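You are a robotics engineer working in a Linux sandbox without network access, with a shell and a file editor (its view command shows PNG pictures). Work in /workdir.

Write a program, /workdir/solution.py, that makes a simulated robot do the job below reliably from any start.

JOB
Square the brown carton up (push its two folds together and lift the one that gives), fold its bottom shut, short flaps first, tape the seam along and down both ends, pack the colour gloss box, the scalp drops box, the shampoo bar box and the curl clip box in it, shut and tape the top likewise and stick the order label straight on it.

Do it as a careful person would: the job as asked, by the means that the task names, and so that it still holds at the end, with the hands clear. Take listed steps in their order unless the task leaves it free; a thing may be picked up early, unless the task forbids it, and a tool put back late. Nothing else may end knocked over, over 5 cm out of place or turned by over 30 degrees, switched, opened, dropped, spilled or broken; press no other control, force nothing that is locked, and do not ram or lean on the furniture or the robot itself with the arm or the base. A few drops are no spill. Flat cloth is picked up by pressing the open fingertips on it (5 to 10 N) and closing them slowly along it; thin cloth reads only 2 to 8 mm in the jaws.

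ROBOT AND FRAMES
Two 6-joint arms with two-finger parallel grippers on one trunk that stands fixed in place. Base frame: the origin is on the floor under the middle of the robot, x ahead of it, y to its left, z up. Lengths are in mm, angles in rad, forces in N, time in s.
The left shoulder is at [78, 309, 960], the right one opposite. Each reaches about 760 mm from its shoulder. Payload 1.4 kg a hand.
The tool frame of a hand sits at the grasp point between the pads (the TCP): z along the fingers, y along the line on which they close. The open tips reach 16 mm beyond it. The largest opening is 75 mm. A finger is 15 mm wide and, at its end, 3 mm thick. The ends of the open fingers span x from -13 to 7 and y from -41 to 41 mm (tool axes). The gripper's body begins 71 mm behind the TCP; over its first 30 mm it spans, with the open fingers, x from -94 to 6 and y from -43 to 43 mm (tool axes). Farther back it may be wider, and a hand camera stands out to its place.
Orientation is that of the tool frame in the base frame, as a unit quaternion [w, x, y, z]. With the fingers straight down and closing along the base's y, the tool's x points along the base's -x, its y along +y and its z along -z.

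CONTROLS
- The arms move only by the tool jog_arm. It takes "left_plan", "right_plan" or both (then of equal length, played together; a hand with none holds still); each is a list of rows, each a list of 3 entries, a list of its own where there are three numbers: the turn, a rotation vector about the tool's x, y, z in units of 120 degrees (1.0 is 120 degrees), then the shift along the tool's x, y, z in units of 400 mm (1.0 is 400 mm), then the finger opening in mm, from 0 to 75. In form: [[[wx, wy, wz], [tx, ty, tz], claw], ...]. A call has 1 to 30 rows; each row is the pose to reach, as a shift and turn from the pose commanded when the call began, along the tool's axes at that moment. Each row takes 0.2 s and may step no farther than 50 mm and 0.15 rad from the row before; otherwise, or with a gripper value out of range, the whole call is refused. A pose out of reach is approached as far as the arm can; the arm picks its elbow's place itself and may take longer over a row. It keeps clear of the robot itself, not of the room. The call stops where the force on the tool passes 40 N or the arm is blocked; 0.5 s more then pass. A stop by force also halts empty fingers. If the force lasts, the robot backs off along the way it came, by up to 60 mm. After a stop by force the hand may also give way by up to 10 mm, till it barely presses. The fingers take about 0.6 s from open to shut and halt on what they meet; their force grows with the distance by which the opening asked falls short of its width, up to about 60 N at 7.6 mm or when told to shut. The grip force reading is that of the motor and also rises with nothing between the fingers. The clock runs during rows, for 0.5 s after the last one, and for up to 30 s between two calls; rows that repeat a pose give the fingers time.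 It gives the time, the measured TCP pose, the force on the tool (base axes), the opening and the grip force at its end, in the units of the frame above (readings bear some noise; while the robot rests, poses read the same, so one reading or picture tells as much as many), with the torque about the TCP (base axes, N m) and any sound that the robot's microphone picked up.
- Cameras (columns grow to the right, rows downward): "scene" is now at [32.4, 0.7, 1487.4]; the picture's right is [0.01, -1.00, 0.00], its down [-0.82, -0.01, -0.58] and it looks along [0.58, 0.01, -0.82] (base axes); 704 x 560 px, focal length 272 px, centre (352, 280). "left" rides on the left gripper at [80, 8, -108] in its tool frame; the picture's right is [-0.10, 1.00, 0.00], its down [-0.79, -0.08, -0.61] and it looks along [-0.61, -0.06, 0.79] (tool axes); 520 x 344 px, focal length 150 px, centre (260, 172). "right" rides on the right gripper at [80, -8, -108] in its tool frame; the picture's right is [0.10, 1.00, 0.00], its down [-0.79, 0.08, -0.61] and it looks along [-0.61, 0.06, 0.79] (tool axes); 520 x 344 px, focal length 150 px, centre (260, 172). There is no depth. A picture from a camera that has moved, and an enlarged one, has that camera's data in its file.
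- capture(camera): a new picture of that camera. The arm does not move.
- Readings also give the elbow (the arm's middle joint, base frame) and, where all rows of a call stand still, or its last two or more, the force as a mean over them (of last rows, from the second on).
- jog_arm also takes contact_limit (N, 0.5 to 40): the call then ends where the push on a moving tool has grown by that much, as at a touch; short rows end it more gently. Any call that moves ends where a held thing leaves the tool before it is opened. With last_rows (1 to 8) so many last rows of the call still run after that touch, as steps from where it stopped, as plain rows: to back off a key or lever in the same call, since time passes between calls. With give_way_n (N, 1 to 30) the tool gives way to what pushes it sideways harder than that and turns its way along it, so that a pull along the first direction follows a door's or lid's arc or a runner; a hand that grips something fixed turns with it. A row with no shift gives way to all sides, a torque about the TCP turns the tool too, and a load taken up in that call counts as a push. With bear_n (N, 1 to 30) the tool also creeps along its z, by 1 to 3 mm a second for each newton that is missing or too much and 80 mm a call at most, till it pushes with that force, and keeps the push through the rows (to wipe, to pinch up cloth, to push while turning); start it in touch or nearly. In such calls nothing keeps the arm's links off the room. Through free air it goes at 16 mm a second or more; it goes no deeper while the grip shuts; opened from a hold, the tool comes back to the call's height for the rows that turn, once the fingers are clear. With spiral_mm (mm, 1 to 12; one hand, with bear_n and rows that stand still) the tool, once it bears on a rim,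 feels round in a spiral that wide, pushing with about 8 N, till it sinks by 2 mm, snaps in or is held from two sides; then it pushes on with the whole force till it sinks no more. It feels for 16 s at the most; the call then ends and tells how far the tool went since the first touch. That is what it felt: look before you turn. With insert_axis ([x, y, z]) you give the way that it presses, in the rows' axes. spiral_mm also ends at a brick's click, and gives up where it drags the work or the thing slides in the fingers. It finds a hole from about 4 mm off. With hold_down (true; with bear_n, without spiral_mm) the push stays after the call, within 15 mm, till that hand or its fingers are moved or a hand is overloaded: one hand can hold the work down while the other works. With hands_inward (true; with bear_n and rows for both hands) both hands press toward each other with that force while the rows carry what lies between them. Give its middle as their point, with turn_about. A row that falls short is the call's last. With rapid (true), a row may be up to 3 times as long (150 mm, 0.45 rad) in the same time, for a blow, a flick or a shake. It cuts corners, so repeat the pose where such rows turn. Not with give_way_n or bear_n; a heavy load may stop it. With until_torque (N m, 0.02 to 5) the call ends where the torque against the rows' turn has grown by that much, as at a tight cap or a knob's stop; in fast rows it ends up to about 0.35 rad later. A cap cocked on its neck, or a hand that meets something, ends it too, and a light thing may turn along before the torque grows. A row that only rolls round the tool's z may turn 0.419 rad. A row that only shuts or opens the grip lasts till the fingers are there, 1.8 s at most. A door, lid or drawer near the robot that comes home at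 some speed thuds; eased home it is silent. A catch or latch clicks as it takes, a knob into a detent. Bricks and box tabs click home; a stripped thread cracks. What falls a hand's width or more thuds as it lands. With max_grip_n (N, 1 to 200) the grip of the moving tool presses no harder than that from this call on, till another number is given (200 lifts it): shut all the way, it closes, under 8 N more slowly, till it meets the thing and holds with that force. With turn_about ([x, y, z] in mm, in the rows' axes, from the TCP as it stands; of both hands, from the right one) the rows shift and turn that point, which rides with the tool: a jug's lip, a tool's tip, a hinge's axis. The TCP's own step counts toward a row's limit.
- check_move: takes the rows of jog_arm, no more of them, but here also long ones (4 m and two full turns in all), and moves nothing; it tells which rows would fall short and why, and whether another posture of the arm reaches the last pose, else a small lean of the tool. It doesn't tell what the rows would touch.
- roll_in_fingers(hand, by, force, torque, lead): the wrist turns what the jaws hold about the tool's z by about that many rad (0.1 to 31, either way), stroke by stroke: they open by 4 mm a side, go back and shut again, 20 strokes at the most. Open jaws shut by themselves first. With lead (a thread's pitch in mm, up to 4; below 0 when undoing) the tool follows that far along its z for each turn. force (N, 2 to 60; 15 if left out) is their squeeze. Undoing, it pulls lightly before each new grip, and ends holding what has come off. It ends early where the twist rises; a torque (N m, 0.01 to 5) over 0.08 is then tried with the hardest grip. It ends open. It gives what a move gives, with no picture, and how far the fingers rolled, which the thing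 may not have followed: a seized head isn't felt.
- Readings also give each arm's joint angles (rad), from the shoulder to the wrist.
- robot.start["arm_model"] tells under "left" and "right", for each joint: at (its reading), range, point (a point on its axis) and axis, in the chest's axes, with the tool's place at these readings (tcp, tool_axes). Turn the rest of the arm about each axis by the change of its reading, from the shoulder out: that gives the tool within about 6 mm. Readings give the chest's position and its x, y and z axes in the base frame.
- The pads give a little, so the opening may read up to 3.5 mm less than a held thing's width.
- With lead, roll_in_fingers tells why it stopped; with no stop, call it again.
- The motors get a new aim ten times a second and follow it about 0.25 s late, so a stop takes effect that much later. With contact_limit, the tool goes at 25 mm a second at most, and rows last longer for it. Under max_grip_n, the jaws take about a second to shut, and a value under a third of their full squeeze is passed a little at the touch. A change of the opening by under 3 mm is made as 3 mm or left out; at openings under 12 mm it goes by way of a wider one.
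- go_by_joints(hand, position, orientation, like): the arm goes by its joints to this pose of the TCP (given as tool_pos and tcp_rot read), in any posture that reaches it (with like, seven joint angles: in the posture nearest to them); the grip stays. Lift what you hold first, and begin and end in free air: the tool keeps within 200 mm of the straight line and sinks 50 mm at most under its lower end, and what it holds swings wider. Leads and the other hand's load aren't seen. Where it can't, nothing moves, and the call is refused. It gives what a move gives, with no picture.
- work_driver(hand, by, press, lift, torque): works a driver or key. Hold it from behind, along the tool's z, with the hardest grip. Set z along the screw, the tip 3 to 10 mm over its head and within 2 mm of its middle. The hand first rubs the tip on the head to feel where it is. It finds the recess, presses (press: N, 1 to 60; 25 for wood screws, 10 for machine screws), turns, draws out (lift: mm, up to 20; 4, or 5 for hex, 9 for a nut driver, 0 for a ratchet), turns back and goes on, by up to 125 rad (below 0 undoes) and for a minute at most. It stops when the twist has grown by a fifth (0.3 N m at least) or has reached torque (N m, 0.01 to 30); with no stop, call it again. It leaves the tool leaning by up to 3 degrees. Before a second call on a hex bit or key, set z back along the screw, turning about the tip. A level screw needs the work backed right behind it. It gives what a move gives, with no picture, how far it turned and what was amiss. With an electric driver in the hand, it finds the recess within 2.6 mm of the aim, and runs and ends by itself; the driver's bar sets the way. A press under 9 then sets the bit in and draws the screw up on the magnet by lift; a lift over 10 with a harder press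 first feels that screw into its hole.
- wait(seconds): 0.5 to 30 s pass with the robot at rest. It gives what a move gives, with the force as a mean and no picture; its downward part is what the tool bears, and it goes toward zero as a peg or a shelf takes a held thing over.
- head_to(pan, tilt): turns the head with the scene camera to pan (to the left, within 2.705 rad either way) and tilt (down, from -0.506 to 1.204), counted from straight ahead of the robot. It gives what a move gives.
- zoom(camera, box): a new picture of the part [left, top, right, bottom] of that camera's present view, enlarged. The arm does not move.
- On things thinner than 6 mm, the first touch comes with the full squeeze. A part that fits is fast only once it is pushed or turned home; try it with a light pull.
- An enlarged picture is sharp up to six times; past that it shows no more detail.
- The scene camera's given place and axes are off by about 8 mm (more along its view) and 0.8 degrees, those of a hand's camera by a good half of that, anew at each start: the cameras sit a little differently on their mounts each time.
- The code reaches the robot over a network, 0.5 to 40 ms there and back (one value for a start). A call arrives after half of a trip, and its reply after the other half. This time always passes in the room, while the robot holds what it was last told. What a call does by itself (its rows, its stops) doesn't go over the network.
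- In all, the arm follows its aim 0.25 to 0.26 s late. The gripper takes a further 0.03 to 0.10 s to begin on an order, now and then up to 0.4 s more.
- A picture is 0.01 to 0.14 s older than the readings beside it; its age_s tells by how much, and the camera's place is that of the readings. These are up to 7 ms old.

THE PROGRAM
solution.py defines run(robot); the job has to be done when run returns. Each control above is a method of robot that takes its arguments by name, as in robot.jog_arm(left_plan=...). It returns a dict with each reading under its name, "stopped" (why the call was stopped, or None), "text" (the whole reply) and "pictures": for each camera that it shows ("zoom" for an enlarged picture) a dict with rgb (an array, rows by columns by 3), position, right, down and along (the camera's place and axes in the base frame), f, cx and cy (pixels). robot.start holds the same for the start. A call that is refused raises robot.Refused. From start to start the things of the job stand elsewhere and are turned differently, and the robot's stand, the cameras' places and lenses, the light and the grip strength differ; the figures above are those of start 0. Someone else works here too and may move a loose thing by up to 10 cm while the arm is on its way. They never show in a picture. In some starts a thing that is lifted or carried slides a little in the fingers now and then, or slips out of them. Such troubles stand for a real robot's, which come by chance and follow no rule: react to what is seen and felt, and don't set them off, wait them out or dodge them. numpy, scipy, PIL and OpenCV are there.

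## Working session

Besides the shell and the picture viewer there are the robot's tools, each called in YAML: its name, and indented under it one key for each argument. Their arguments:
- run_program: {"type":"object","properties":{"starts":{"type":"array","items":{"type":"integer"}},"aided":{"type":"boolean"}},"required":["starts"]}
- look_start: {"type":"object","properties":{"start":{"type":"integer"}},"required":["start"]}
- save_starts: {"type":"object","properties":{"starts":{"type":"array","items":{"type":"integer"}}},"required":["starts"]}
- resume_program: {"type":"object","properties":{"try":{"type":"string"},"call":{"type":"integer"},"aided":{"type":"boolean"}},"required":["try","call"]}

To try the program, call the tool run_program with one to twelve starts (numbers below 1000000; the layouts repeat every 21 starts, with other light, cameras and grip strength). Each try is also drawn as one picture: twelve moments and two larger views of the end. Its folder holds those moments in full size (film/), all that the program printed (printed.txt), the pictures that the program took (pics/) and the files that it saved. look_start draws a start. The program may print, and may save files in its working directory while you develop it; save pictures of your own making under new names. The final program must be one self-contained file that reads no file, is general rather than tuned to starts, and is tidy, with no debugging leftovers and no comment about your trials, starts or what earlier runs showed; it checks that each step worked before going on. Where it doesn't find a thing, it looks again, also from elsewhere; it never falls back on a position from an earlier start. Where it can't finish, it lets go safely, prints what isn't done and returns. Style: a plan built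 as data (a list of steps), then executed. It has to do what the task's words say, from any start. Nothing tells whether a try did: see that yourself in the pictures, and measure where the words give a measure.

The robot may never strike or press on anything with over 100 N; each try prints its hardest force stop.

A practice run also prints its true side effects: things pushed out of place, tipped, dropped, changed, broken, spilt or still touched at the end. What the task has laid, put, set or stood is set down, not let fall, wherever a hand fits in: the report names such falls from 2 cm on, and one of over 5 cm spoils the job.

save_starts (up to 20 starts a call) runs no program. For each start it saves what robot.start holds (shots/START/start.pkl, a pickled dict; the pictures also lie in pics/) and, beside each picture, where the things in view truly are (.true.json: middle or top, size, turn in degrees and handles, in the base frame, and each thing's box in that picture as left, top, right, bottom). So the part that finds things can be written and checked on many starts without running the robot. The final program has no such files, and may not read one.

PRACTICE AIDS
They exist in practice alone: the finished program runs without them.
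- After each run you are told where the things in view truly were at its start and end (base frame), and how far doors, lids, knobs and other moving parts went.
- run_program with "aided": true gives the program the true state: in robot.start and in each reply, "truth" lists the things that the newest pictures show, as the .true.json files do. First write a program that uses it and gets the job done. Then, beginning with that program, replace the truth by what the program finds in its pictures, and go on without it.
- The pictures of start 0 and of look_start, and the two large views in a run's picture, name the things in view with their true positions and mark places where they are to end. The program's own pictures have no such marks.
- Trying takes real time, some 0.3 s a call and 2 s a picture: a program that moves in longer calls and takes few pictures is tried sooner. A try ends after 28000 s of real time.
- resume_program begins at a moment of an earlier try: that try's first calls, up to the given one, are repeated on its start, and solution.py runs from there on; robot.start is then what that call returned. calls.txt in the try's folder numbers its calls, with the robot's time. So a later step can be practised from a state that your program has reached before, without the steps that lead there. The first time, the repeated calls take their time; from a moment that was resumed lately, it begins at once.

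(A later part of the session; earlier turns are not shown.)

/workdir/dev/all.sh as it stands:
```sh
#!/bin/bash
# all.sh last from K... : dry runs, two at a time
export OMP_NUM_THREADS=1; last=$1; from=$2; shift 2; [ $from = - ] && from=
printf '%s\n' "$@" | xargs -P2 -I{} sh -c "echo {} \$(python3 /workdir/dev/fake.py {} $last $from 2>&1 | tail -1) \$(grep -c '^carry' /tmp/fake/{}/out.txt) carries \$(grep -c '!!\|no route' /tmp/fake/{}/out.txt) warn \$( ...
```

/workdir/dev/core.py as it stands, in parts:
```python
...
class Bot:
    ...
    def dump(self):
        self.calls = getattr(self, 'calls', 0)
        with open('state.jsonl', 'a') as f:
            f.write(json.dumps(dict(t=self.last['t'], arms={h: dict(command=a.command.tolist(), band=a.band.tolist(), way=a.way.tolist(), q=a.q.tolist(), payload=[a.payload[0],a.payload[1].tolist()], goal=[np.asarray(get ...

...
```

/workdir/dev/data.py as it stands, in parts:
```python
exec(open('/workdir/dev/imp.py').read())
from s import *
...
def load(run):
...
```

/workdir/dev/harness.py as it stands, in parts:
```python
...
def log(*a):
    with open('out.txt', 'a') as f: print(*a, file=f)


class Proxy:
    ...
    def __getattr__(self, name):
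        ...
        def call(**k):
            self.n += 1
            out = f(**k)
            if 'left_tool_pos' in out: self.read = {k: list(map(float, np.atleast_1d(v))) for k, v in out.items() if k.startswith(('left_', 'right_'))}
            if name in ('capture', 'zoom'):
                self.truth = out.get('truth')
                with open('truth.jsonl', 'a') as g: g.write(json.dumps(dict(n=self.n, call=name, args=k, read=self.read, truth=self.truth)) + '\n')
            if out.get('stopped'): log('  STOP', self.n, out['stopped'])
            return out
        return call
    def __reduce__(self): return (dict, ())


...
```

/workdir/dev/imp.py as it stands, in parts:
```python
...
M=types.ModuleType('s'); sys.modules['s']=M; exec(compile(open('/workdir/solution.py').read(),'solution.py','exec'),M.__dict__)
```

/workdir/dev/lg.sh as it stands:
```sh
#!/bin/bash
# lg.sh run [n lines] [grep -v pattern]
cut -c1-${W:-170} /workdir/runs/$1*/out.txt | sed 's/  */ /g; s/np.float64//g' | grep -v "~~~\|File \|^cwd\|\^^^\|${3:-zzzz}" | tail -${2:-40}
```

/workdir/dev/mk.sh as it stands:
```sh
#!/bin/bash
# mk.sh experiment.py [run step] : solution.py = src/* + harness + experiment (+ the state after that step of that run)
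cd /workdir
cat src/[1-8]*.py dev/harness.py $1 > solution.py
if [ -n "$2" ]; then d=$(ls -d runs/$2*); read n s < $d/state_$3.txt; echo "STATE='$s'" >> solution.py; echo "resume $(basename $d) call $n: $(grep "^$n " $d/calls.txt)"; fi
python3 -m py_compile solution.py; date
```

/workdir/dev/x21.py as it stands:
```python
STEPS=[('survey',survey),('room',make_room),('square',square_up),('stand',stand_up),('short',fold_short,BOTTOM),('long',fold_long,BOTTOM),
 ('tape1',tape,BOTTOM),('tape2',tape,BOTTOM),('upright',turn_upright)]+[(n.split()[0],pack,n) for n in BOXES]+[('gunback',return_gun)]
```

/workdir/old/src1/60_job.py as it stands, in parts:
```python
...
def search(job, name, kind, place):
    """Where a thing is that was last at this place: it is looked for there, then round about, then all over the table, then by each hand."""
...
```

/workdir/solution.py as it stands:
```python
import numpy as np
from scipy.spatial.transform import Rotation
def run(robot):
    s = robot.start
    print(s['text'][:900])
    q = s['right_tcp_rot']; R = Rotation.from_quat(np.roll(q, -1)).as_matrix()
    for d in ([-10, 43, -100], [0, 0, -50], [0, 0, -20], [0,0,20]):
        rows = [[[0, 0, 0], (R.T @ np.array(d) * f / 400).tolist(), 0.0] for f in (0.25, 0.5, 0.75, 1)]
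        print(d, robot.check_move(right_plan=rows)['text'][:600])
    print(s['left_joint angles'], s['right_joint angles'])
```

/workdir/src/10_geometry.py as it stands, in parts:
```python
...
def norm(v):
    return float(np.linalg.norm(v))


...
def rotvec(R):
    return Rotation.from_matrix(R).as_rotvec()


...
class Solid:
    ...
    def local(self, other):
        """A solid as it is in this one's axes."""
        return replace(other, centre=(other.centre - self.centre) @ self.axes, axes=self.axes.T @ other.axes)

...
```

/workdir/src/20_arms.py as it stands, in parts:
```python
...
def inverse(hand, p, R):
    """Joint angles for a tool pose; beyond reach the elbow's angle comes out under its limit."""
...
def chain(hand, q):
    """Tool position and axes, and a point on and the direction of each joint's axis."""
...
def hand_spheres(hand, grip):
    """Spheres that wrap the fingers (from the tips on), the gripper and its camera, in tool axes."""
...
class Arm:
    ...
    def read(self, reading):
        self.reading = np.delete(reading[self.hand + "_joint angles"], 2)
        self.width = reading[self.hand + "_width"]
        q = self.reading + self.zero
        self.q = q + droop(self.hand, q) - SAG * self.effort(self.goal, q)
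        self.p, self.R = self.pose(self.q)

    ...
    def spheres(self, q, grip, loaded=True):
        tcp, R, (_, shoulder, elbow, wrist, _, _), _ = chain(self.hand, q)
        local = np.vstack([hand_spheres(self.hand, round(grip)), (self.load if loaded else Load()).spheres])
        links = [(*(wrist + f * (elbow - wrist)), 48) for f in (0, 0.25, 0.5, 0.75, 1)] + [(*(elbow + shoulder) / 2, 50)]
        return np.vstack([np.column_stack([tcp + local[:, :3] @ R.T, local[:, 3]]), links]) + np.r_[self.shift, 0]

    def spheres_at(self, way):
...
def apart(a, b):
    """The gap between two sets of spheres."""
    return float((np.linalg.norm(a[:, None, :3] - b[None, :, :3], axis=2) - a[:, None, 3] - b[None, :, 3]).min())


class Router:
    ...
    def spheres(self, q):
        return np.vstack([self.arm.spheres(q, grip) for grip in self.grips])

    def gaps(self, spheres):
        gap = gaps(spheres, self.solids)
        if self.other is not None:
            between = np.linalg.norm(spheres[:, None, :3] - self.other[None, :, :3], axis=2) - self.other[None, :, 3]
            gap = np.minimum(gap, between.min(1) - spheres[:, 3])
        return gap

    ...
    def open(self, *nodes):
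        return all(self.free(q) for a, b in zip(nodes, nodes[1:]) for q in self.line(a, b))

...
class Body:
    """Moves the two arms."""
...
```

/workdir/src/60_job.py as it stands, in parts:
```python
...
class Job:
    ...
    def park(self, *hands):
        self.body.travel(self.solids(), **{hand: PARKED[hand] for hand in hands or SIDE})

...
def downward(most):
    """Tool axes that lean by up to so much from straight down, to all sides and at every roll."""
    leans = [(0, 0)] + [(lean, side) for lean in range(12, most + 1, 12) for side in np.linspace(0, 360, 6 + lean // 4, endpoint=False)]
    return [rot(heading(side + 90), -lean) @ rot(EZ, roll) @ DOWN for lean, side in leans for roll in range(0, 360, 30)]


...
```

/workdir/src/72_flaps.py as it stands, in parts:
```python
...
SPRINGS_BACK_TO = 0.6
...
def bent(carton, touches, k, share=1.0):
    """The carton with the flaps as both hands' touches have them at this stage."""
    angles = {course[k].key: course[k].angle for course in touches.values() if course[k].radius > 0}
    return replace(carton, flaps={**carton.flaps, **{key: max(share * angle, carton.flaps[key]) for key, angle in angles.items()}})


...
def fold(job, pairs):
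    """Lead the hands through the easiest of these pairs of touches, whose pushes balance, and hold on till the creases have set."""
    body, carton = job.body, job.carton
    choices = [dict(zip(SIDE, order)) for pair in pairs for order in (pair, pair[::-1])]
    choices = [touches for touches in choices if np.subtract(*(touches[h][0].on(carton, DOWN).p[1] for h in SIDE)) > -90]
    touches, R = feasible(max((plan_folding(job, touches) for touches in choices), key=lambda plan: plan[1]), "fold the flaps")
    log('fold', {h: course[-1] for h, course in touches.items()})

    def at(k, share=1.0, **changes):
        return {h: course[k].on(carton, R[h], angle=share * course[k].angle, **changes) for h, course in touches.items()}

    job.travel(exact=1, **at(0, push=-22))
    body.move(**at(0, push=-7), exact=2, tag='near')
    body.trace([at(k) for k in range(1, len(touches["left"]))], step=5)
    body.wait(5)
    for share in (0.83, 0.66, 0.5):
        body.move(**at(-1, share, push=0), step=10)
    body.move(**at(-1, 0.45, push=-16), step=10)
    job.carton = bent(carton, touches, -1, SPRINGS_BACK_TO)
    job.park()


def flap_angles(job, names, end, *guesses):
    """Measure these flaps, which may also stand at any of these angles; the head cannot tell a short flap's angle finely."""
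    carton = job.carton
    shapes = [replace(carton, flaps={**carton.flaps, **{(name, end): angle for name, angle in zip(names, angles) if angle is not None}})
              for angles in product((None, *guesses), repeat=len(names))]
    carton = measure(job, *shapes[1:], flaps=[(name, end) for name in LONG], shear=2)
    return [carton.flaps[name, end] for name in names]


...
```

```bash
cd /workdir && cat > dev/x23.py <<'EOF'
def run(robot):
    body = Body(robot); rng = np.random.default_rng(1); Rs = downward(72); rows = []
    now = {h: chain(h, a.reading)[:2] for h, a in body.arms.items()}
    def sample(h):
        while True:
            p = vec(rng.uniform(300, 600), rng.uniform(-300, 100), rng.uniform(820, 1100)); R = Rs[rng.integers(len(Rs))]
            q = inverse(h, p, R)
            if min((q - LOW).min(), (HIGH - q).min()) > 0.15 and gaps(body.arms[h].spheres(q, 0), TRUNK).min() > 30: return q
    while len(rows) < 900:
        qs = {h: sample(h) for h in SIDE}
        g = apart(*[body.arms[h].spheres(qs[h], 0) for h in SIDE])
        if not -20 < g < 75: continue
        plans = {}
        for h in SIDE:
            p0, R0 = now[h]; plans[h + '_plan'] = []
            for f in (0.3, 0.6, 0.8, 0.9, 1):
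                p, R = chain(h, body.arms[h].reading + f * (qs[h] - body.arms[h].reading))[:2]
                plans[h + '_plan'].append([(rotvec(R0.T @ R) / np.radians(120)).tolist(), (R0.T @ (p - p0) / 400).tolist(), 0.0])
        try: text = robot.check_move(**plans)['text']
        except robot.Refused as e: text = 'REFUSED ' + str(e)
        rows.append(dict(l=qs['left'].tolist(), r=qs['right'].tolist(), g=g, text=text))
    json.dump(dict(rows=rows, start={h: a.reading.tolist() for h, a in body.arms.items()}), open('self.json', 'w'))
EOF
dev/mk.sh dev/x23.py
```

```text
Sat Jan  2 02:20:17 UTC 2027
```

resume_program:
  try: "071_start12"
  call: 254

```text
start 12: the program ran to its end; ended at 542 s after 900 calls; force stops 0; side effects: none; picture: runs/073_start12/film.png
truly, at the start (base frame, mm): brown carton middle [440.0, -145.0, 742.0], turned -90.0 degrees; colour gloss box middle [359.0, 245.0, 758.0], turned 14.0 degrees; brown carton inside top [398.0, -145.0, 818.0], turned -90.0 degrees; scalp drops box middle [491.0, 96.0, 758.0], turned 84.0 degrees; shampoo bar box middle [310.0, 81.0, 755.0], turned -53.0 degrees; curl clip box middle [533.0, 201.0, 752.0], turned -28.0 degrees; order label middle [590.0, 80.0, 815.0], turned -90.0 degrees; brown carton left bottom flap middle [358.0, -110.0, 748.0], turned to 0.0 degrees (shut 90.0, open 0.0); brown carton front bottom flap middle [354.0, -145.0, 742.0], turned to 0.0 degrees (shut 90.0, open 0.0); brown carton left wall middle [440.0, -110.0, 748.0], turned to 2.0 degrees (shut 90.0, open 0.0); brown carton back bottom flap middle [354.0, -295.0, 751.0], turned to 0.0 degrees (shut 90.0, open 0.0); brown carton left top flap middle [522.0, -110.0, 748.0], turned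 to 0.0 degrees (shut 90.0, open 0.0); brown carton front top flap middle [526.0, -145.0, 742.0], turned to 0.0 degrees (shut 90.0, open 0.0); brown carton back wall middle [440.0, -295.0, 751.0], turned to 178.0 degrees (shut 90.0, open 0.0); brown carton back top flap middle [526.0, -295.0, 751.0], turned to 0.0 degrees (shut 90.0, open 0.0); label feeder middle [616.0, 80.0, 777.0], turned -90.0 degrees
truly, at the end (base frame, mm): brown carton middle [364.0, -116.0, 864.0], turned -77.0 degrees; colour gloss box middle [359.0, 245.0, 758.0], turned 14.0 degrees; brown carton inside top [439.0, -98.0, 906.0], turned -77.0 degrees; scalp drops box middle [491.0, 96.0, 758.0], turned 84.0 degrees; shampoo bar box middle [438.0, 334.0, 755.0], turned 96.0 degrees; curl clip box middle [533.0, 201.0, 752.0], turned -28.0 degrees; order label middle [590.0, 80.0, 815.0], turned -90.0 degrees; red tape gun middle [464.0, -536.0, 769.0], turned 10.0 degrees
truly, parts that move: brown carton left bottom flap turns from 90 (shut) to 0 (open) degrees: 0 at the start, 0 to 86.6 on the way, 86.5 at the end; brown carton front bottom flap turns from 90 (shut) to 0 (open) degrees: 0 at the start, -1.5 to 0 on the way, -0.2 at the end; brown carton left wall turns from 90 (shut) to 0 (open) degrees: 2 at the start, 2 to 87.4 on the way, 87.4 at the end; brown carton back bottom flap turns from 90 (shut) to 0 (open) degrees: 0 at the start, -1.5 to 0 on the way, -1.5 at the end; brown carton left top flap turns from 90 (shut) to 0 (open) degrees: 0 at the start, 0 to 0 on the way, 0 at the end; brown carton front top flap turns from 90 (shut) to 0 (open) degrees: 0 at the start, 0 to 0.3 on the way, 0.3 at the end; brown carton back wall turns from 90 (shut) to 0 (open) degrees: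 178 at the start, 92.6 to 178 on the way, 92.6 at the end; brown carton back top flap turns from 90 (shut) to 0 (open) degrees: 0 at the start, 0 to 1 on the way, 1 at the end
```

```bash
cd /workdir && cat dev/imp.py && python3 - <<'EOF'
import json,re,collections,numpy as np
D=json.load(open('runs/073_start12/self.json')); R=D['rows']
c=collections.Counter(re.sub(r'[-\d.]+','#',r['text'])[:200] for r in R)
for k,v in c.most_common(12): print(v,k)
for lo in range(-20,75,10):
    S=[r for r in R if lo<=r['g']<lo+10]
    print(lo,len(S),sum('other arm' in r['text'] for r in S), sum(bool(re.search(r'5 \(row',r['text'])) and 'other arm' in r['text'] for r in S))
EOF
```

```text
import sys,types
M=types.ModuleType('s'); sys.modules['s']=M; exec(compile(open('/workdir/solution.py').read(),'solution.py','exec'),M.__dict__)
415 every row is in reach
123 left hand would fall short: row # (row #: the arm would meet the other arm; short by # mm and # rad; another posture of the arm reaches the last pose)
right hand would fall short: row # (row #: the ar
49 left hand would fall short: row # (row #: the arm would meet the other arm; short by # mm and # rad; another posture of the arm reaches the last pose)
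47 left hand would fall short: row # (row #: joint # at its end (# is at the shoulder); short by # mm and # rad; another posture of the arm reaches the last pose)
41 left hand would fall short: row # (row #: the arm can't take that pose from this posture; short by # mm and # rad; another posture of the arm reaches the last pose)
29 left hand would fall short: row #, # (row #: joint # at its end (# is at the shoulder); short by # mm and # rad; another posture of the arm reaches the last pose)
25 right hand would fall short: row # (row #: joint # at its end (# is at the shoulder); short by # mm and # rad; another posture of the arm reaches the last pose)
22 left hand would fall short: row #, # (row #: the arm would meet the other arm; short by # mm and # rad; another posture of the arm reaches the last pose)
right hand would fall short: row #, # (row #: 
19 left hand would fall short: row # (row #: the arm is stretched; short by # mm and # rad; another posture of the arm reaches the last pose)
19 right hand would fall short: row #, # (row #: joint # at its end (# is at the shoulder); short by # mm and # rad; another posture of the arm reaches the last pose)
16 right hand would fall short: row # (row #: the arm would meet the other arm; short by # mm and # rad; another posture of the arm reaches the last pose)
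12 left hand would fall short: row # (row #: the arm would meet the other arm; short by # mm and # rad; another posture of the arm reaches the last pose)
right hand would fall short: row #, # (row #: the
-20 101 58 51
-10 111 56 49
0 96 40 39
10 97 40 37
20 86 29 25
30 82 14 12
40 94 11 10
50 96 15 13
60 96 5 4
70 41 0 0
```

```bash
cd /workdir && cat > /tmp/fs.py <<'EOF'
import json,re,sys,numpy as np
exec(open('/workdir/dev/imp.py').read())
D=json.load(open('runs/073_start12/self.json')); R=D['rows']; S0={h:np.array(v) for h,v in D['start'].items()}
data=[]
for r in R:
    t=r['text']
    if t.startswith('every'): y=0
    elif 'other arm' in t and not re.search('at its end|take that pose|stretched|itself|trunk|body',t): y=1
    else: continue
    data.append((r,y))
print(len(data),sum(y for _,y in data))
def frames(h,q):
    s=M.SIDE[h]; T=M.turn_about
    R0=T(2,-s*q[0]);R1=R0@T(1,q[1]);R2=R1@T(1,q[2]-np.pi/2);R3=R2@T(1,q[3]);R4=R3@T(2,s*(q[4]-np.pi/2))
    tcp,Rt,(b,sh,el,wr,hub,_),_=M.chain(h,q)
    return [(sh,R1),(el,R2),(wr,R3),(hub,R4),(tcp,Rt)]
F={h:[[frames(h,S0[h]+f*(np.array(r[h[0]])-S0[h])) for f in (0.8,0.87,0.94,1)] for r,_ in data] for h in M.SIDE}
P={h:np.array([[[a for a,_ in fr] for fr in row] for row in F[h]]) for h in F}
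A={h:np.array([[[b for _,b in fr] for fr in row] for row in F[h]]) for h in F}
y=np.array([v for _,v in data])
def world(h,sp):
    k=sp[:,0].astype(int); loc=sp[:,1:4]*[1,M.SIDE[h],1]
    return P[h][:,:,k]+np.einsum('ntkij,kj->ntki',A[h][:,:,k],loc)
def gap(sp,last=False):
    a,b=world('left',sp),world('right',sp)
    if last: a,b=a[:,-1:],b[:,-1:]
    d=np.linalg.norm(a[:,:,:,None]-b[:,:,None],axis=-1)-sp[:,4][:,None]-sp[:,4][None]
    return d.reshape(len(y),-1).min(1),d
hs=M.hand_spheres('left',0)
keep=[1,3,5,7,9,11,13,15]+list(range(16,30))
base=np.array([(4,*s) for s in hs]+[(1,245*f,0,60*f,48) for f in (0,.25,.5,.75,1)]+[(0,0,0,132,50)],float)
def score(g,t=0): return ((g<t)!=y).mean()
for last in (0,1):
    g,_=gap(base,last); print('base',last,[(t,round(score(g,t),3)) for t in range(-20,50,10)])
import pickle; pickle.dump((P,A,y,base,[r for r,_ in data]),open('/tmp/fs.pkl','wb'))
g,d=gap(base)
for i in np.argsort(-g*y)[:14]:
    t,a,b=np.unravel_index(d[i].argmin(),d[i].shape); print(round(g[i]),t,a,b,data[i][0]['text'][:130].replace('\n',' '))
print()
for i in np.argsort(g+1000*y)[:14]:
    t,a,b=np.unravel_index(d[i].argmin(),d[i].shape); print(round(g[i]),t,a,b)
EOF
python3 /tmp/fs.py
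```

```text
649 234
base 0 [(-20, np.float64(0.304)), (-10, np.float64(0.274)), (0, np.float64(0.248)), (10, np.float64(0.243)), (20, np.float64(0.265)), (30, np.float64(0.296)), (40, np.float64(0.353))]
base 1 [(-20, np.float64(0.361)), (-10, np.float64(0.317)), (0, np.float64(0.285)), (10, np.float64(0.28)), (20, np.float64(0.291)), (30, np.float64(0.317)), (40, np.float64(0.368))]
60 3 30 16 left hand would fall short: row 5 (row 5: the arm would meet the other arm; short by 32.0 mm and 0.052 rad; another posture of the
59 3 16 32 right hand would fall short: row 5 (row 5: the arm would meet the other arm; short by 11.0 mm and 0.035 rad; another posture of th
58 3 26 16 left hand would fall short: row 5 (row 5: the arm would meet the other arm; short by 8.0 mm and 0.017 rad; another posture of the 
57 3 16 32 left hand would fall short: row 5 (row 5: the arm would meet the other arm; short by 11.0 mm and 0.017 rad; another posture of the
52 3 26 17 left hand would fall short: row 5 (row 5: the arm would meet the other arm; short by 11.0 mm and 0.017 rad; another posture of the
49 2 34 22 right hand would fall short: row 5 (row 5: the arm would meet the other arm; short by 42.0 mm and 0.14 rad; another posture of the
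48 2 27 27 left hand would fall short: row 4, 5 (row 4: the arm would meet the other arm; short by 124.0 mm and 0.332 rad; another posture of
48 3 19 9 left hand would fall short: row 5 (row 5: the arm would meet the other arm; short by 60.0 mm and 0.07 rad; another posture of the 
45 3 18 1 right hand would fall short: row 5 (row 5: the arm would meet the other arm; short by 4.0 mm and 0.017 rad; another posture of the
43 3 27 26 left hand would fall short: row 5 (row 5: the arm would meet the other arm; short by 12.0 mm and 0.017 rad; another posture of the
40 3 34 6 right hand would fall short: row 5 (row 5: the arm would meet the other arm; short by 18.0 mm and 0.052 rad; another posture of th
40 3 34 1 right hand would fall short: row 5 (row 5: the arm would meet the other arm; short by 81.0 mm and 0.279 rad; another posture of th
39 2 34 27 left hand would fall short: row 4 (row 4: the arm would meet the other arm; short by 80.0 mm and 0.122 rad; another posture of the
38 3 18 32 left hand would fall short: row 5 (row 5: the arm would meet the other arm; short by 6.0 mm and 0.017 rad; another posture of the 

-22 2 27 26
-20 3 27 29
-20 3 1 24
-20 3 11 27
-19 2 5 29
-18 2 28 27
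-18 3 18 8
-18 3 9 11
-17 2 15 7
-16 3 27 3
-16 3 27 6
-16 3 18 32
-15 3 5 13
-15 3 3 22
```

```bash
cd /workdir && cat > /tmp/fs2.py <<'EOF'
import pickle,numpy as np
from scipy import optimize
np.set_printoptions(precision=0,suppress=True,linewidth=150)
P,A,y,base,R=pickle.load(open('/tmp/fs.pkl','rb'))
SIDE={'left':1,'right':-1}
sp0=np.array([(4,-3,0,8,8),(4,-5,0,-25,14),(4,-20,0,-55,25),(4,-55,0,-60,20),
 (4,-76,26,-88,22),(4,-76,-26,-88,22),(4,-12,26,-88,22),(4,-12,-26,-88,22),(4,-44,0,-125,36),(4,-44,0,-166,40),(4,80,8,-108,20),(4,40,4,-112,15),
 (2,74,0,50,35),(2,40,0,30,35),(2,74,0,-30,25),(3,30,0,0,35)]+[(1,245*f,0,60*f,48) for f in (0,.25,.5,.75,1)]+[(0,0,0,132,50),(0,0,0,200,50)],float)
k=sp0[:,0].astype(int); n=len(k)
def f(x,lam,ret=False):
    sp=x.reshape(n,4); W={}
    for h in SIDE: W[h]=P[h][:,:,k]+np.einsum('ntkij,kj->ntki',A[h][:,:,k],sp[:,:3]*[1,SIDE[h],1])
    V=W['left'][:,:,:,None]-W['right'][:,:,None]; L=np.linalg.norm(V,axis=-1); d=L-sp[:,3][:,None]-sp[:,3]
    m=d.reshape(len(y),-1).min(1)
    if ret: return m
    w=np.exp(-(d-m[:,None,None,None])/3); Z=w.sum((1,2,3)); g=m-3*np.log(Z); w/=Z[:,None,None,None]
    p=0.02+0.96/(1+np.exp(np.clip(g/5,-30,30))); s=(p-0.02)/0.96
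    loss=-(y*np.log(p)+(1-y)*np.log(1-p)).sum(); dg=(y/p-(1-y)/(1-p))*0.96*s*(1-s)/5
    w=w*dg[:,None,None,None]; U=V/L[...,None]*w[...,None]
    G=np.zeros((n,4)); G[:,3]=-w.sum((0,1,3))-w.sum((0,1,2))
    G[:,:3]=np.einsum('ntki,ntkij->kj',U.sum(3),A['left'][:,:,k])-np.einsum('ntki,ntkij->kj',U.sum(2),A['right'][:,:,k])*[1,-1,1]
    e=x-sp0[:,1:].ravel()
    return loss+lam*(e**2).sum(),G.ravel()+2*lam*e
x=sp0[:,1:].ravel().copy()
print('start',((f(x,0,True)<0)!=y).mean())
r=optimize.minimize(f,x,args=(1/(2*14**2),),jac=True,method='L-BFGS-B',options=dict(maxiter=80))
m=f(r.x,0,True); print(r.fun,((m<0)!=y).mean(), np.sort(m[y==1])[-15:], np.sort(m[y==0])[:15])
print(np.column_stack([sp0,r.x.reshape(n,4)]))
EOF
time python3 /tmp/fs2.py
```

```text
start 0.1941448382126348
136.60617254828557 0.04930662557781202 [ 2.  2.  3.  3.  3.  4.  4.  5.  6.  6.  6.  8. 10. 15. 15.] [-56. -48. -29. -22. -16. -13.  -9.  -7.  -6.  -6.  -5.  -2.  -1.  -1.   1.]
[[   4.   -3.    0.    8.    8.   -1.    4.   33.    7.]
 [   4.   -5.    0.  -25.   14.   13.   -7.  -32.    3.]
 [   4.  -20.    0.  -55.   25.  -30.   15.  -43.   12.]
 [   4.  -55.    0.  -60.   20.  -50.    6.  -63.    5.]
 [   4.  -76.   26.  -88.   22.  -96.   16.  -77.   13.]
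 [   4.  -76.  -26.  -88.   22.  -76.  -37.  -62.    6.]
 [   4.  -12.   26.  -88.   22.  -14.   23.  -87.    5.]
 [   4.  -12.  -26.  -88.   22.  -24.  -31.  -92.    0.]
 [   4.  -44.    0. -125.   36.  -44.    2. -129.   26.]
 [   4.  -44.    0. -166.   40.  -32.   -3. -159.   26.]
 [   4.   80.    8. -108.   20.   89.  -12.  -97.    7.]
 [   4.   40.    4. -112.   15.   37.    0. -107.    2.]
 [   2.   74.    0.   50.   35.   89.    8.   73.   39.]
 [   2.   40.    0.   30.   35.   41.    7.   61.   37.]
 [   2.   74.    0.  -30.   25.   76.    7.  -23.   15.]
 [   3.   30.    0.    0.   35.   30.    0.   13.   33.]
 [   1.    0.    0.    0.   48.   -1.   -4.    2.   50.]
 [   1.   61.    0.   15.   48.   53.  -19.   37.   54.]
 [   1.  122.    0.   30.   48.  118.    1.   43.   37.]
 [   1.  184.    0.   45.   48.  191.    1.   57.   35.]
 [   1.  245.    0.   60.   48.  253.    3.   65.   52.]
 [   0.    0.    0.  132.   50.    0.   -0.  132.   50.]
 [   0.    0.    0.  200.   50.    2.    0.  200.   51.]]
real	0m6.497s
user	0m10.847s
sys	0m1.070s
```

```bash
cd /workdir && python3 - <<'EOF'
s=open('src/20_arms.py').read()
s=s.replace('''        tcp, R, (_, shoulder, elbow, wrist, _, _), _ = chain(self.hand, q)
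''','''        tcp, R, (_, shoulder, elbow, wrist, hub, _), axes = chain(self.hand, q)
''')
s=s.replace('''        links = [(*(wrist + f * (elbow - wrist)), 48) for f in (0, 0.25, 0.5, 0.75, 1)] + [(*(elbow + shoulder) / 2, 50)]
        return np.vstack([np.column_stack([tcp + local[:, :3] @ R.T, local[:, 3]]), links]) + np.r_[self.shift, 0]
''','''        motor = [(*(wrist + f * (hub - wrist) + 65 * SIDE[self.hand] * axes[4]), 45) for f in (1.15, 0.55)]
        forearm = [(*(wrist + f * (elbow - wrist)), r) for f, r in ((0, 54), (0.25, 46), (0.5, 48), (0.75, 58), (1, 58))]
        upper_arm = [(*(elbow + f * (shoulder - elbow)), 55) for f in (0.25, 0.5)]
        return np.vstack([np.column_stack([tcp + local[:, :3] @ R.T, local[:, 3]]), motor, forearm, upper_arm]) + np.r_[self.shift, 0]
''')
open('src/20_arms.py','w').write(s)
s=open('src/72_flaps.py').read()
s=s.replace('''    job.carton = bent(carton, touches, -1, SPRINGS_BACK_TO)
    job.park()
''','''    job.carton = bent(carton, touches, -1, SPRINGS_BACK_TO)
''')
s=s.replace('''    carton = job.carton
    shapes = [''','''    job.park()
    carton = job.carton
    shapes = [''')
open('src/72_flaps.py','w').write(s)
s=open('dev/harness.py').read()
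s=s.replace('''            if out.get('stopped'): log('  STOP', self.n, out['stopped'])
''','''            if out.get('stopped'): log('  STOP', self.n, out['stopped'])
            for line in out.get('text', '').split('\\n'):
                if name != 'check_move' and any(w in line for w in ('leant', 'would meet', 'thud', 'click', 'crack', 'sound')): log('  TEXT', self.n, line[:200])
''')
open('dev/harness.py','w').write(s)
EOF
grep -n "spheres" src/40_eyes.py src/45_fit.py | head; dev/mk.sh dev/x21.py && time dev/all.sh long - 12 8 && grep "^aim\|^fold\|^==\|no route\|!!" /tmp/fake/12/out.txt | tail -22 | sed 's/np.float64//g' | cut -c1-200
```

```text
src/40_eyes.py:44:    def covered(self, spheres):
src/40_eyes.py:45:        """The pixels in which any of the spheres shows."""
src/40_eyes.py:48:        for *centre, radius in spheres:
src/40_eyes.py:95:        return replace(picture, hidden=picture.covered(self.body.spheres()))
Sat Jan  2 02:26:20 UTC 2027
8 2 carries 1 warn == long done #164 t=311.0 cpu=15.9
12 1 carries 5 warn == long done #151 t=284.9 cpu=17.8
== room done #19 t=34.9 cpu=2.0
aim 1.0 [('l', 1.0, [0.16, -0.13, -0.98], [0.86, 0.5, 0.07]), ('r', 1.0, [0.0, 0.0, -1.0], [-1.0, 0.0, 0.0])]
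== square done #51 t=110.2 cpu=10.7
  no route left [(16, -1), (1, 14)] 1 7 [1.22, 0.67, 1.99, -0.17, 1.87, -0.59] [0.98, 0.41, 2.74, -1.38, 1.58, -1.4]
== stand done #60 t=128.7 cpu=2.5
aim 0.31 [('l', (0.64), [-0.0, -0.41, -0.91], [0.0, 0.91, -0.41]), ('r', 0.56, [0.0, 0.41, -0.91], [-0.0, -0.91, -0.41])]
fold {'left': Touch(key=('left', -1), angle=148, push=(5.0), radius=55.0, aside=0.0), 'right': Touch(key=('right', -1), angle=148, push=(5.0), radius=55.0, aside=0.0)}
== short done #93 t=177.7 cpu=2.4
aim -0.01 [('l', (0.68), [-0.0, -0.41, -0.91], [0.87, 0.46, -0.2]), ('r', -0.01, [-0.13, 0.73, -0.67], [-0.83, 0.29, 0.48])]
aim -0.07 [('l', (-0.07), [0.13, -0.73, -0.67], [-0.89, -0.39, 0.25]), ('r', 1.0, [0.21, -0.0, -0.98], [-0.98, -0.0, -0.21])]
aim 0.56 [('l', (0.56), [0.37, -0.64, -0.67], [-0.33, 0.58, -0.74]), ('r', (0.56), [0.41, -0.0, -0.91], [0.79, -0.5, 0.35])]
aim 0.75 [('l', (0.75), [0.72, -0.49, -0.5], [0.23, 0.84, -0.49]), ('r', 1.0, [0.2, 0.35, -0.91], [-0.87, 0.5, 0.0])]
fold {'left': Touch(key=('front', -1), angle=0, push=0.5, radius=-14, aside=0.0), 'right': Touch(key=('back', -1), angle=90, push=(7.0), radius=55.0, aside=0.0)}
  no route left [(1, 176), (35, 19)] 10 1 [-1.09, 0.24, 1.51, 1.4, 1.57, -0.05] [1.24, 0.56, 1.84, -0.2, 2.11, -0.62]
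  no route left [(1, 176), (35, 19)] 10 1 [-1.09, 0.24, 1.51, 1.4, 1.57, -0.05] [1.24, 0.56, 1.84, -0.2, 2.11, -0.62]
  no route left [(0, 17), (1, 176)] 1 10 [1.23, 0.56, 1.83, -0.2, 2.1, -0.62] [-1.09, 0.24, 1.51, 1.4, 1.57, -0.05]
  no route left [(0, 17), (1, 176)] 1 10 [1.23, 0.56, 1.83, -0.2, 2.1, -0.62] [-1.09, 0.24, 1.51, 1.4, 1.57, -0.05]
aim 0.96 [('l', 1.0, [0.72, -0.49, -0.5], [-0.66, -0.23, -0.72]), ('r', (0.96), [0.0, 0.41, -0.91], [-0.0, -0.91, -0.41])]
aim 0.53 [('l', (0.53), [0.06, -0.86, -0.5], [-0.47, 0.42, -0.78]), ('r', 1.0, [0.21, -0.0, -0.98], [-0.98, -0.0, -0.21])]
fold {'left': Touch(key=('front', -1), angle=90, push=(7.0), radius=55.0, aside=0.0), 'right': Touch(key=('back', -1), angle=0, push=0.5, radius=-14, aside=0.0)}
== long done #151 t=284.9 cpu=17.8
real	0m35.994s
user	1m3.397s
sys	0m0.099s
```

```bash
cd /workdir && dev/mk.sh dev/x21.py 070_start12 short
```

```text
resume 070_start12 call 224: 224 427.7 s zoom
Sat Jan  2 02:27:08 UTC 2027
```

resume_program:
  try: "070_start12"
  call: 224
  aided: true

```text
start 12: the program ran to its end; ended at 690 s after 117 calls; force stops 0; side effects: po gun is still touched; picture: runs/074_start12/film.png
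truly, at the start (base frame, mm): brown carton middle [440.0, -145.0, 742.0], turned -90.0 degrees; colour gloss box middle [359.0, 245.0, 758.0], turned 14.0 degrees; brown carton inside top [398.0, -145.0, 818.0], turned -90.0 degrees; scalp drops box middle [491.0, 96.0, 758.0], turned 84.0 degrees; shampoo bar box middle [310.0, 81.0, 755.0], turned -53.0 degrees; curl clip box middle [533.0, 201.0, 752.0], turned -28.0 degrees; order label middle [590.0, 80.0, 815.0], turned -90.0 degrees; brown carton left bottom flap middle [358.0, -110.0, 748.0], turned to 0.0 degrees (shut 90.0, open 0.0); brown carton front bottom flap middle [354.0, -145.0, 742.0], turned to 0.0 degrees (shut 90.0, open 0.0); brown carton left wall middle [440.0, -110.0, 748.0], turned to 2.0 degrees (shut 90.0, open 0.0); brown carton back bottom flap middle [354.0, -295.0, 751.0], turned to 0.0 degrees (shut 90.0, open 0.0); brown carton left top flap middle [522.0, -110.0, 748.0], turned to 0.0 degrees (shut 90.0, open 0.0); brown carton front top flap middle [526.0, -145.0, 742.0], turned to 0.0 degrees (shut 90.0, open 0.0); brown carton back wall middle [440.0, -295.0, 751.0], turned to 178.0 degrees (shut 90.0, open 0.0); brown carton back top flap middle [526.0, -295.0, 751.0], turned to 0.0 degrees (shut 90.0, open 0.0); label feeder middle [616.0, 80.0, 777.0], turned -90.0 degrees
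truly, at the end (base frame, mm): brown carton middle [349.0, -164.0, 864.0], turned -75.0 degrees; colour gloss box middle [359.0, 245.0, 758.0], turned 14.0 degrees; brown carton inside top [423.0, -145.0, 906.0], turned -75.0 degrees; scalp drops box middle [491.0, 96.0, 758.0], turned 84.0 degrees; shampoo bar box middle [438.0, 334.0, 755.0], turned 96.0 degrees; curl clip box middle [533.0, 201.0, 752.0], turned -28.0 degrees; order label middle [590.0, 80.0, 815.0], turned -90.0 degrees; red tape gun middle [479.0, -540.0, 780.0], turned 30.0 degrees; brown carton right top flap middle [452.0, -256.0, 782.0], turned to -0.0 degrees (shut 90.0, open 0.0); brown carton right wall middle [452.0, -256.0, 864.0], turned to 87.4 degrees (shut 90.0, open 0.0); brown carton right bottom flap middle [444.0, -219.0, 908.0], turned to 90.3 degrees (shut 90.0, open 0.0); brown carton front top flap middle [349.0, -164.0, 778.0], turned to 0.1 degrees (shut 90.0, open 0.0)
truly, parts that move: brown carton left bottom flap turns from 90 (shut) to 0 (open) degrees: 0 at the start, 0 to 90.2 on the way, 88.8 at the end; brown carton front bottom flap turns from 90 (shut) to 0 (open) degrees: 0 at the start, -1.5 to 90.3 on the way, 52.6 at the end; brown carton left wall turns from 90 (shut) to 0 (open) degrees: 2 at the start, 2 to 90.5 on the way, 87.4 at the end; brown carton back bottom flap turns from 90 (shut) to 0 (open) degrees: 0 at the start, -1.5 to 90.3 on the way, 52.1 at the end; brown carton left top flap turns from 90 (shut) to 0 (open) degrees: 0 at the start, 0 to 0 on the way, 0 at the end; brown carton front top flap turns from 90 (shut) to 0 (open) degrees: 0 at the start, -2.1 to 2.1 on the way, 0.1 at the end; brown carton back wall turns from 90 (shut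) to 0 (open) degrees: 178 at the start, 89.5 to 178 on the way, 92.6 at the end; brown carton back top flap turns from 90 (shut) to 0 (open) degrees: 0 at the start, -0.3 to 3.6 on the way, 0.8 at the end
failed in tape1
```

```bash
cd /workdir && W=200 dev/lg.sh 074 70
```

```text
aim 1.0 [('l', 1.0, [0.72, -0.49, -0.5], [0.23, 0.84, -0.49]), ('r', 1.0, [0.2, 0.35, -0.91], [0.04, -0.94, -0.35])]
fold {'left': Touch(key=('front', -1), angle=0, push=0.5, radius=-14, aside=0.0), 'right': Touch(key=('back', -1), angle=90, push=(7.0), radius=55.0, aside=0.0)}
 no route left [(1, 176), (0, 23)] 10 1 [-1.09, 0.24, 1.49, 1.4, 1.57, -0.04] [1.2, 0.47, 1.96, -0.25, 2.08, -0.64]
 no route left [(1, 176), (0, 23)] 10 1 [-1.09, 0.24, 1.49, 1.4, 1.57, -0.04] [1.2, 0.47, 1.96, -0.25, 2.08, -0.64]
 near #242 t=488.7 l tip=[ 339.5 -123. 895.8] e=[ 0.3 1.8 -2. ] re=[ 0.4 -0. 0.1] w=0.0
 near #242 t=488.7 r tip=[514.6 -82.3 966.4] e=[-0.3 0.9 -1.7] re=[0.1 0.2 0.1] w=0.0
 trace l [ 345.3 -123.1 895.5] e=[-0.6 0.1 -2.2] o=[ 0.4 -0.1 1.6] r [499.4 -87.1 972.4] e=[-0.4 -1.3 3.5] o=[ 0.3 0.9 -2.5]
 trace l [ 348. -120.8 896.6] e=[ 2. 2.3 -1.2] o=[-1. -1.7 2.4] r [489.4 -91.3 967.3] e=[-1.9 -3.4 -0.2] o=[ 1.6 3.3 -2.3]
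 trace l [ 347. -120.7 896.1] e=[ 1. 2.4 -1.6] o=[-1.7 -3.4 3.5] r [487.1 -88.6 966.5] e=[3.6 1. 1.5] o=[-0.9 2.6 -3.4]
 trace l [ 346.5 -120.9 897.6] e=[0.6 2.1 0. ] o=[-2.1 -4.9 3.5] r [477.5 -89.6 959.4] e=[ 1.5 1.8 -1.7] o=[-1.9 1.3 -2.2]
 trace l [ 347.1 -120.4 896.1] e=[ 1. 2.5 -1.5] o=[-2.8 -6.6 4.5] r [471.8 -94.8 953. ] e=[ 2.5 -1.6 -2.9] o=[-3.7 2.4 -0.2]
 trace l [ 347. -121.1 898. ] e=[1. 1.8 0.4] o=[-3.5 -7.9 4.2] r [457.2 -95.6 947. ] e=[-5.8 -0.9 -2.7] o=[0.4 3.1 1.7]
 trace l [ 347.2 -126.2 899.3] e=[ 1.2 -3.2 1.6] o=[-4.4 -5.7 3. ] r [454.1 -96. 941.6] e=[-3.8 -0.1 -1.1] o=[3.1 3.1 2.4]
 trace l [ 347.5 -126.8 901.5] e=[ 1.4 -3.7 3.7] o=[-5.4 -3.1 0.5] r [451. -96.8 932.3] e=[-2.9 0.1 -2.7] o=[5.1 3.1 4.3]
 trace l [ 345.3 -125.1 899.5] e=[-0.8 -1.9 1.7] o=[-4.8 -1.8 -0.7] r [450.1 -98.5 926.3] e=[-1.2 -1. -0.5] o=[6. 3.8 4.6]
 trace l [ 344.8 -123.6 898. ] e=[-1.2 -0.5 0.2] o=[-4. -1.4 -0.8] r [448. -97.9 915. ] e=[-1.9 -0.1 -3.2] o=[7.3 3.9 6.9]
 trace l [ 344. -123.5 896.7] e=[-2. -0.3 -1.1] o=[-2.6 -1.2 -0. ] r [449.2 -99.7 916.1] e=[-0.6 -1.8 0.6] o=[7.7 5.1 6.5]
 trace l [ 344.1 -123.8 897.4] e=[-1.9 -0.6 -0.4] o=[-1.3 -0.8 0.3] r [448.2 -97.8 916.1] e=[-1.6 0.1 0.6] o=[8.8 5.1 6.1]
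 no route left [(0, 17), (1, 176)] 2 10 [1.18, 0.47, 1.96, -0.26, 2.07, -0.65] [-1.09, 0.24, 1.49, 1.4, 1.57, -0.04]
 seen #266 [ 426.8 -105.6 864. ] psi=99.0 ang=89.1 rb=89 bb=51 lb=89 s=[0.57, 0.57, 0.57, 0.57, 0.57] moved=[ 1. -2.1] -4.5
 TRUE #266 [ 429.9 -105.8 864. ] psi=99.2 ang=89.1 rb=89 bb=51 lb=89 up=[-0. 0.] n=2
aim 0.95 [('l', 1.0, [0.57, -0.48, -0.67], [0.78, 0.57, 0.25]), ('r', 0.95, [0.16, 0.13, -0.98], [-0.86, 0.5, -0.07])]
aim 0.46 [('l', (0.46), [0.06, -0.86, -0.5], [-0.47, 0.42, -0.78]), ('r', 1.0, [0.21, -0.0, -0.98], [-0.98, -0.0, -0.21])]
fold {'left': Touch(key=('front', -1), angle=90, push=(7.0), radius=55.0, aside=0.0), 'right': Touch(key=('back', -1), angle=0, push=0.5, radius=-14, aside=0.0)}
 ?? #271 l e=[ 2.2 -1.9 4.3] p=[ 315.7 -115.2 978.7] q=[1.18, 0.32, 1.85, 0.19, 1.92, -1.58] dq=[ 0.1 -0.1 0.7 0.1 -0. -0.3] cmd=[-0.4 -1.9 -0.9 -1.4 1. 0.3] apart=161 trunk=37
 near #279 t=578.9 l tip=[ 337.7 -118.1 964.2] e=[0.4 0.6 0.2] re=[-0.1 0. -0.1] w=0.0
 near #279 t=578.9 r tip=[516. -92.3 897. ] e=[-0.3 0.6 -1.9] re=[ 0. 0.1 -0.1] w=0.0
 trace l [ 353. -116.5 965.4] e=[-0.2 0.8 0.3] o=[ 0.1 -0.6 -0.2] r [513. -91.3 897.1] e=[ 3.5 2.6 -1.8] o=[-2.4 -1.8 1.3]
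 trace l [ 362.2 -116.5 965.2] e=[0. 0.6 0.5] o=[ 0.1 -1. -0.6] r [510.7 -94.3 898.5] e=[ 1.1 -0.3 -0.4] o=[-3.2 -1.6 1.5]
 trace l [ 369.9 -116.8 958.9] e=[-0.7 0.1 -4. ] o=[ 0.6 -1.1 2.2] r [508.5 -94.3 898.5] e=[-1. -0.3 -0.4] o=[-2.5 -1.3 1.8]
 trace l [ 373.1 -112.9 948.5] e=[ -4.7 2.9 -10.3] o=[ 3.9 -3.1 9.4] r [504.5 -95. 896.1] e=[-4.7 -1. -2.7] o=[ 0.7 -0.6 3.7]
 trace l [ 381. -111.3 945.2] e=[-3.5 3.3 -8.1] o=[ 6.3 -5.3 15.1] r [509. -96. 896.6] e=[-0.2 -1.8 -2.2] o=[0.9 0.6 5.3]
 trace l [ 386. -111.1 938.7] e=[-4.1 2.4 -8.1] o=[ 7.7 -5.9 17.5] r [508.9 -95.4 897.1] e=[-0.4 -1.3 -1.7] o=[1.2 1.5 6.4]
 trace l [ 392.7 -109.9 933.2] e=[-2.6 2.4 -6.5] o=[ 7.6 -6. 17.5] r [509.4 -95. 899.4] e=[ 0.2 -0.9 0.6] o=[1.1 2.1 6. ]
 trace l [ 397.1 -108.4 928.6] e=[-5.4 0.8 -4.4] o=[ 9.3 -5.4 16.9] r [509.7 -94.7 903.6] e=[ 0.3 -0.6 4.7] o=[0.8 2.6 2.7]
 trace l [ 401.9 -108.5 920.4] e=[-6.5 -2.2 -5.6] o=[11. -3.1 16.4] r [514.9 -92.7 904.6] e=[5.2 1.2 5.7] o=[-2.8 1.8 -1.3]
 trace l [ 407.6 -108. 917.6] e=[-4.4 -3.4 -0.8] o=[12.7 -0.6 15.4] r [515.9 -92.6 903.7] e=[6. 1.3 4.8] o=[-7. 0.9 -4.6]
 trace l [ 409. -107.4 918. ] e=[-3.1 -2.7 0.6] o=[14.1 1.2 14.2] r [516.2 -92.5 904.5] e=[6. 1.3 5.4] o=[-11.2 -0. -8.4]
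 TEXT 291 left hand out of reach, approached as far as the arm can: row 2 (row 2: the arm would meet the other arm; short by 12.0 mm and 0.035 rad)
 trace l [ 409.8 -107.3 918.3] e=[-2.3 -2.5 0.9] o=[15. 2.8 12.9] r [515.1 -91.7 904.2] e=[4.6 2. 5.1] o=[-14.4 -1.4 -12. ]
 seen #301 [ 424.3 -100.8 864. ] psi=94.3 ang=87.8 fb=52 rb=89 bb=51 lb=89 s=[0.58, 0.58, 0.58, 0.59, 0.59] moved=[-2.5 4.9] -4.6
 TRUE #301 [ 427.7 -101.5 864. ] psi=94.7 ang=87.8 fb=52 rb=89 bb=51 lb=89 up=[-0. 0.] n=2
== long done #301 t=614.7 cpu=52.3
 seen #302 [ 424.3 -100.8 864. ] psi=94.3 ang=87.8 fb=52 rb=89 bb=51 lb=89 s=[0.59, 0.59] moved=[0. 0.] 0.0
 TRUE #302 [ 427.7 -101.5 864. ] psi=94.7 ang=87.8 fb=52 rb=89 bb=51 lb=89 up=[-0. 0.] n=2
aim 1.0 [('l', 1.0, [-0.0, -0.41, -0.91], [-0.5, -0.79, 0.35]), ('r', 1.0, [0.2, 0.35, -0.91], [-0.04, 0.94, 0.35])]
aim 1.0 [('l', 1.0, [-0.0, -0.41, -0.91], [-0.5, -0.79, 0.35]), ('r', 1.0, [0.2, 0.35, -0.91], [-0.04, 0.94, 0.35])]
 near #308 t=642.0 l tip=[419.3 24.5 883.3] e=[ 0.2 0.4 -0.7] re=[0. 0.1 0.1] w=0.0
 near #308 t=642.0 r tip=[ 430.4 -224.4 883.7] e=[ 0.3 0.5 -1.1] re=[-0. 0.1 0.1] w=0.0
 seen #313 [ 420.1 -147.5 864. ] psi=104.4 ang=87.9 fb=52 rb=89 bb=51 lb=89 s=[0.59, 0.59] moved=[1.7 2.5] -0.6
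 TRUE #313 [ 424. -148. 864.] psi=104.6 ang=87.4 fb=53 rb=90 bb=52 lb=89 up=[0. 0.] n=11
 confirm [ 461. -537.8 10. ] 0.88
carry tape gun right [-50. -17.5 -4. ] [0.0, 0.0, -1.0] [ 461. -537.8 10. ] -> [ 461. -537.8 30. ]
 confirm [ 463.6 -536.6 9.5 0.6] 0.81
 down #328 t=672.5 r tip=[ 417.1 -563. 755.8] e=[-0. -0.8 6.2] re=[0.1 0.2 0.1] w=65.8
 ?? down #328 r e=[-0. -0.8 6.2] p=[ 417.1 -563. 771.8] q=[-0.58, 0.98, 1.23, 0.93, 1.57, -0.75] dq=[ 0.1 0.3 0.9 -1.4 0. 0.2] cmd=[ 0.4 3.2 1.8 -4.5 -0.6 0.9] apart=616 trunk=121
 shut #329 t=675.0 r tip=[ 416.2 -562.4 749.8] e=[-0.9 -0.2 0.2] re=[ 0.1 0.3 -0.5] w=21.8
 lift #330 t=677.0 r tip=[ 412.1 -558.3 803. ] e=[-4.8 3.7 -6.6] re=[ 0.6 1.1 -0.1] w=21.8
 reseat [-6.4 1. 2.2] [-0. -8. 1.3] 0.91
 true ([471.0, -535.0, 823.0], 29.0, 0) est [ 465.4 -534. 831.7] was [ 460.2 -536.8 827. ]
 lower #338 t=685.6 r tip=[ 419.4 -583.5 808.2] e=[0.5 0.2 0.7] re=[-0.2 0.1 0. ] w=21.8
 low #341 t=690.0 r tip=[ 428.9 -586.9 767. ] e=[ 9.2 -3.2 8.6] re=[-0.2 -2.6 -0.3] w=21.8
 ?? low #341 r e=[ 9.2 -3.2 8.6] p=[ 430.2 -585.7 782.9] q=[-0.55, 1.04, 1.08, 1.05, 1.68, -1.08] dq=[ 0.2 0.9 0.9 0.5 1.2 -0.1] cmd=[0.1 2.3 1.8 3. 2.7 0.5] apart=616 trunk=114
 take_gun(job)
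 turn_gun_handy(job)
 carry(job, GUN, *feasible(best_carry(job, GUN, home, goals, ["right"]), "turn the tape gun"))
 put(job, goal)
 raise Failed(f"the {held.name} does not get down to its place")
<run_path>.Failed: the tape gun does not get down to its place
```

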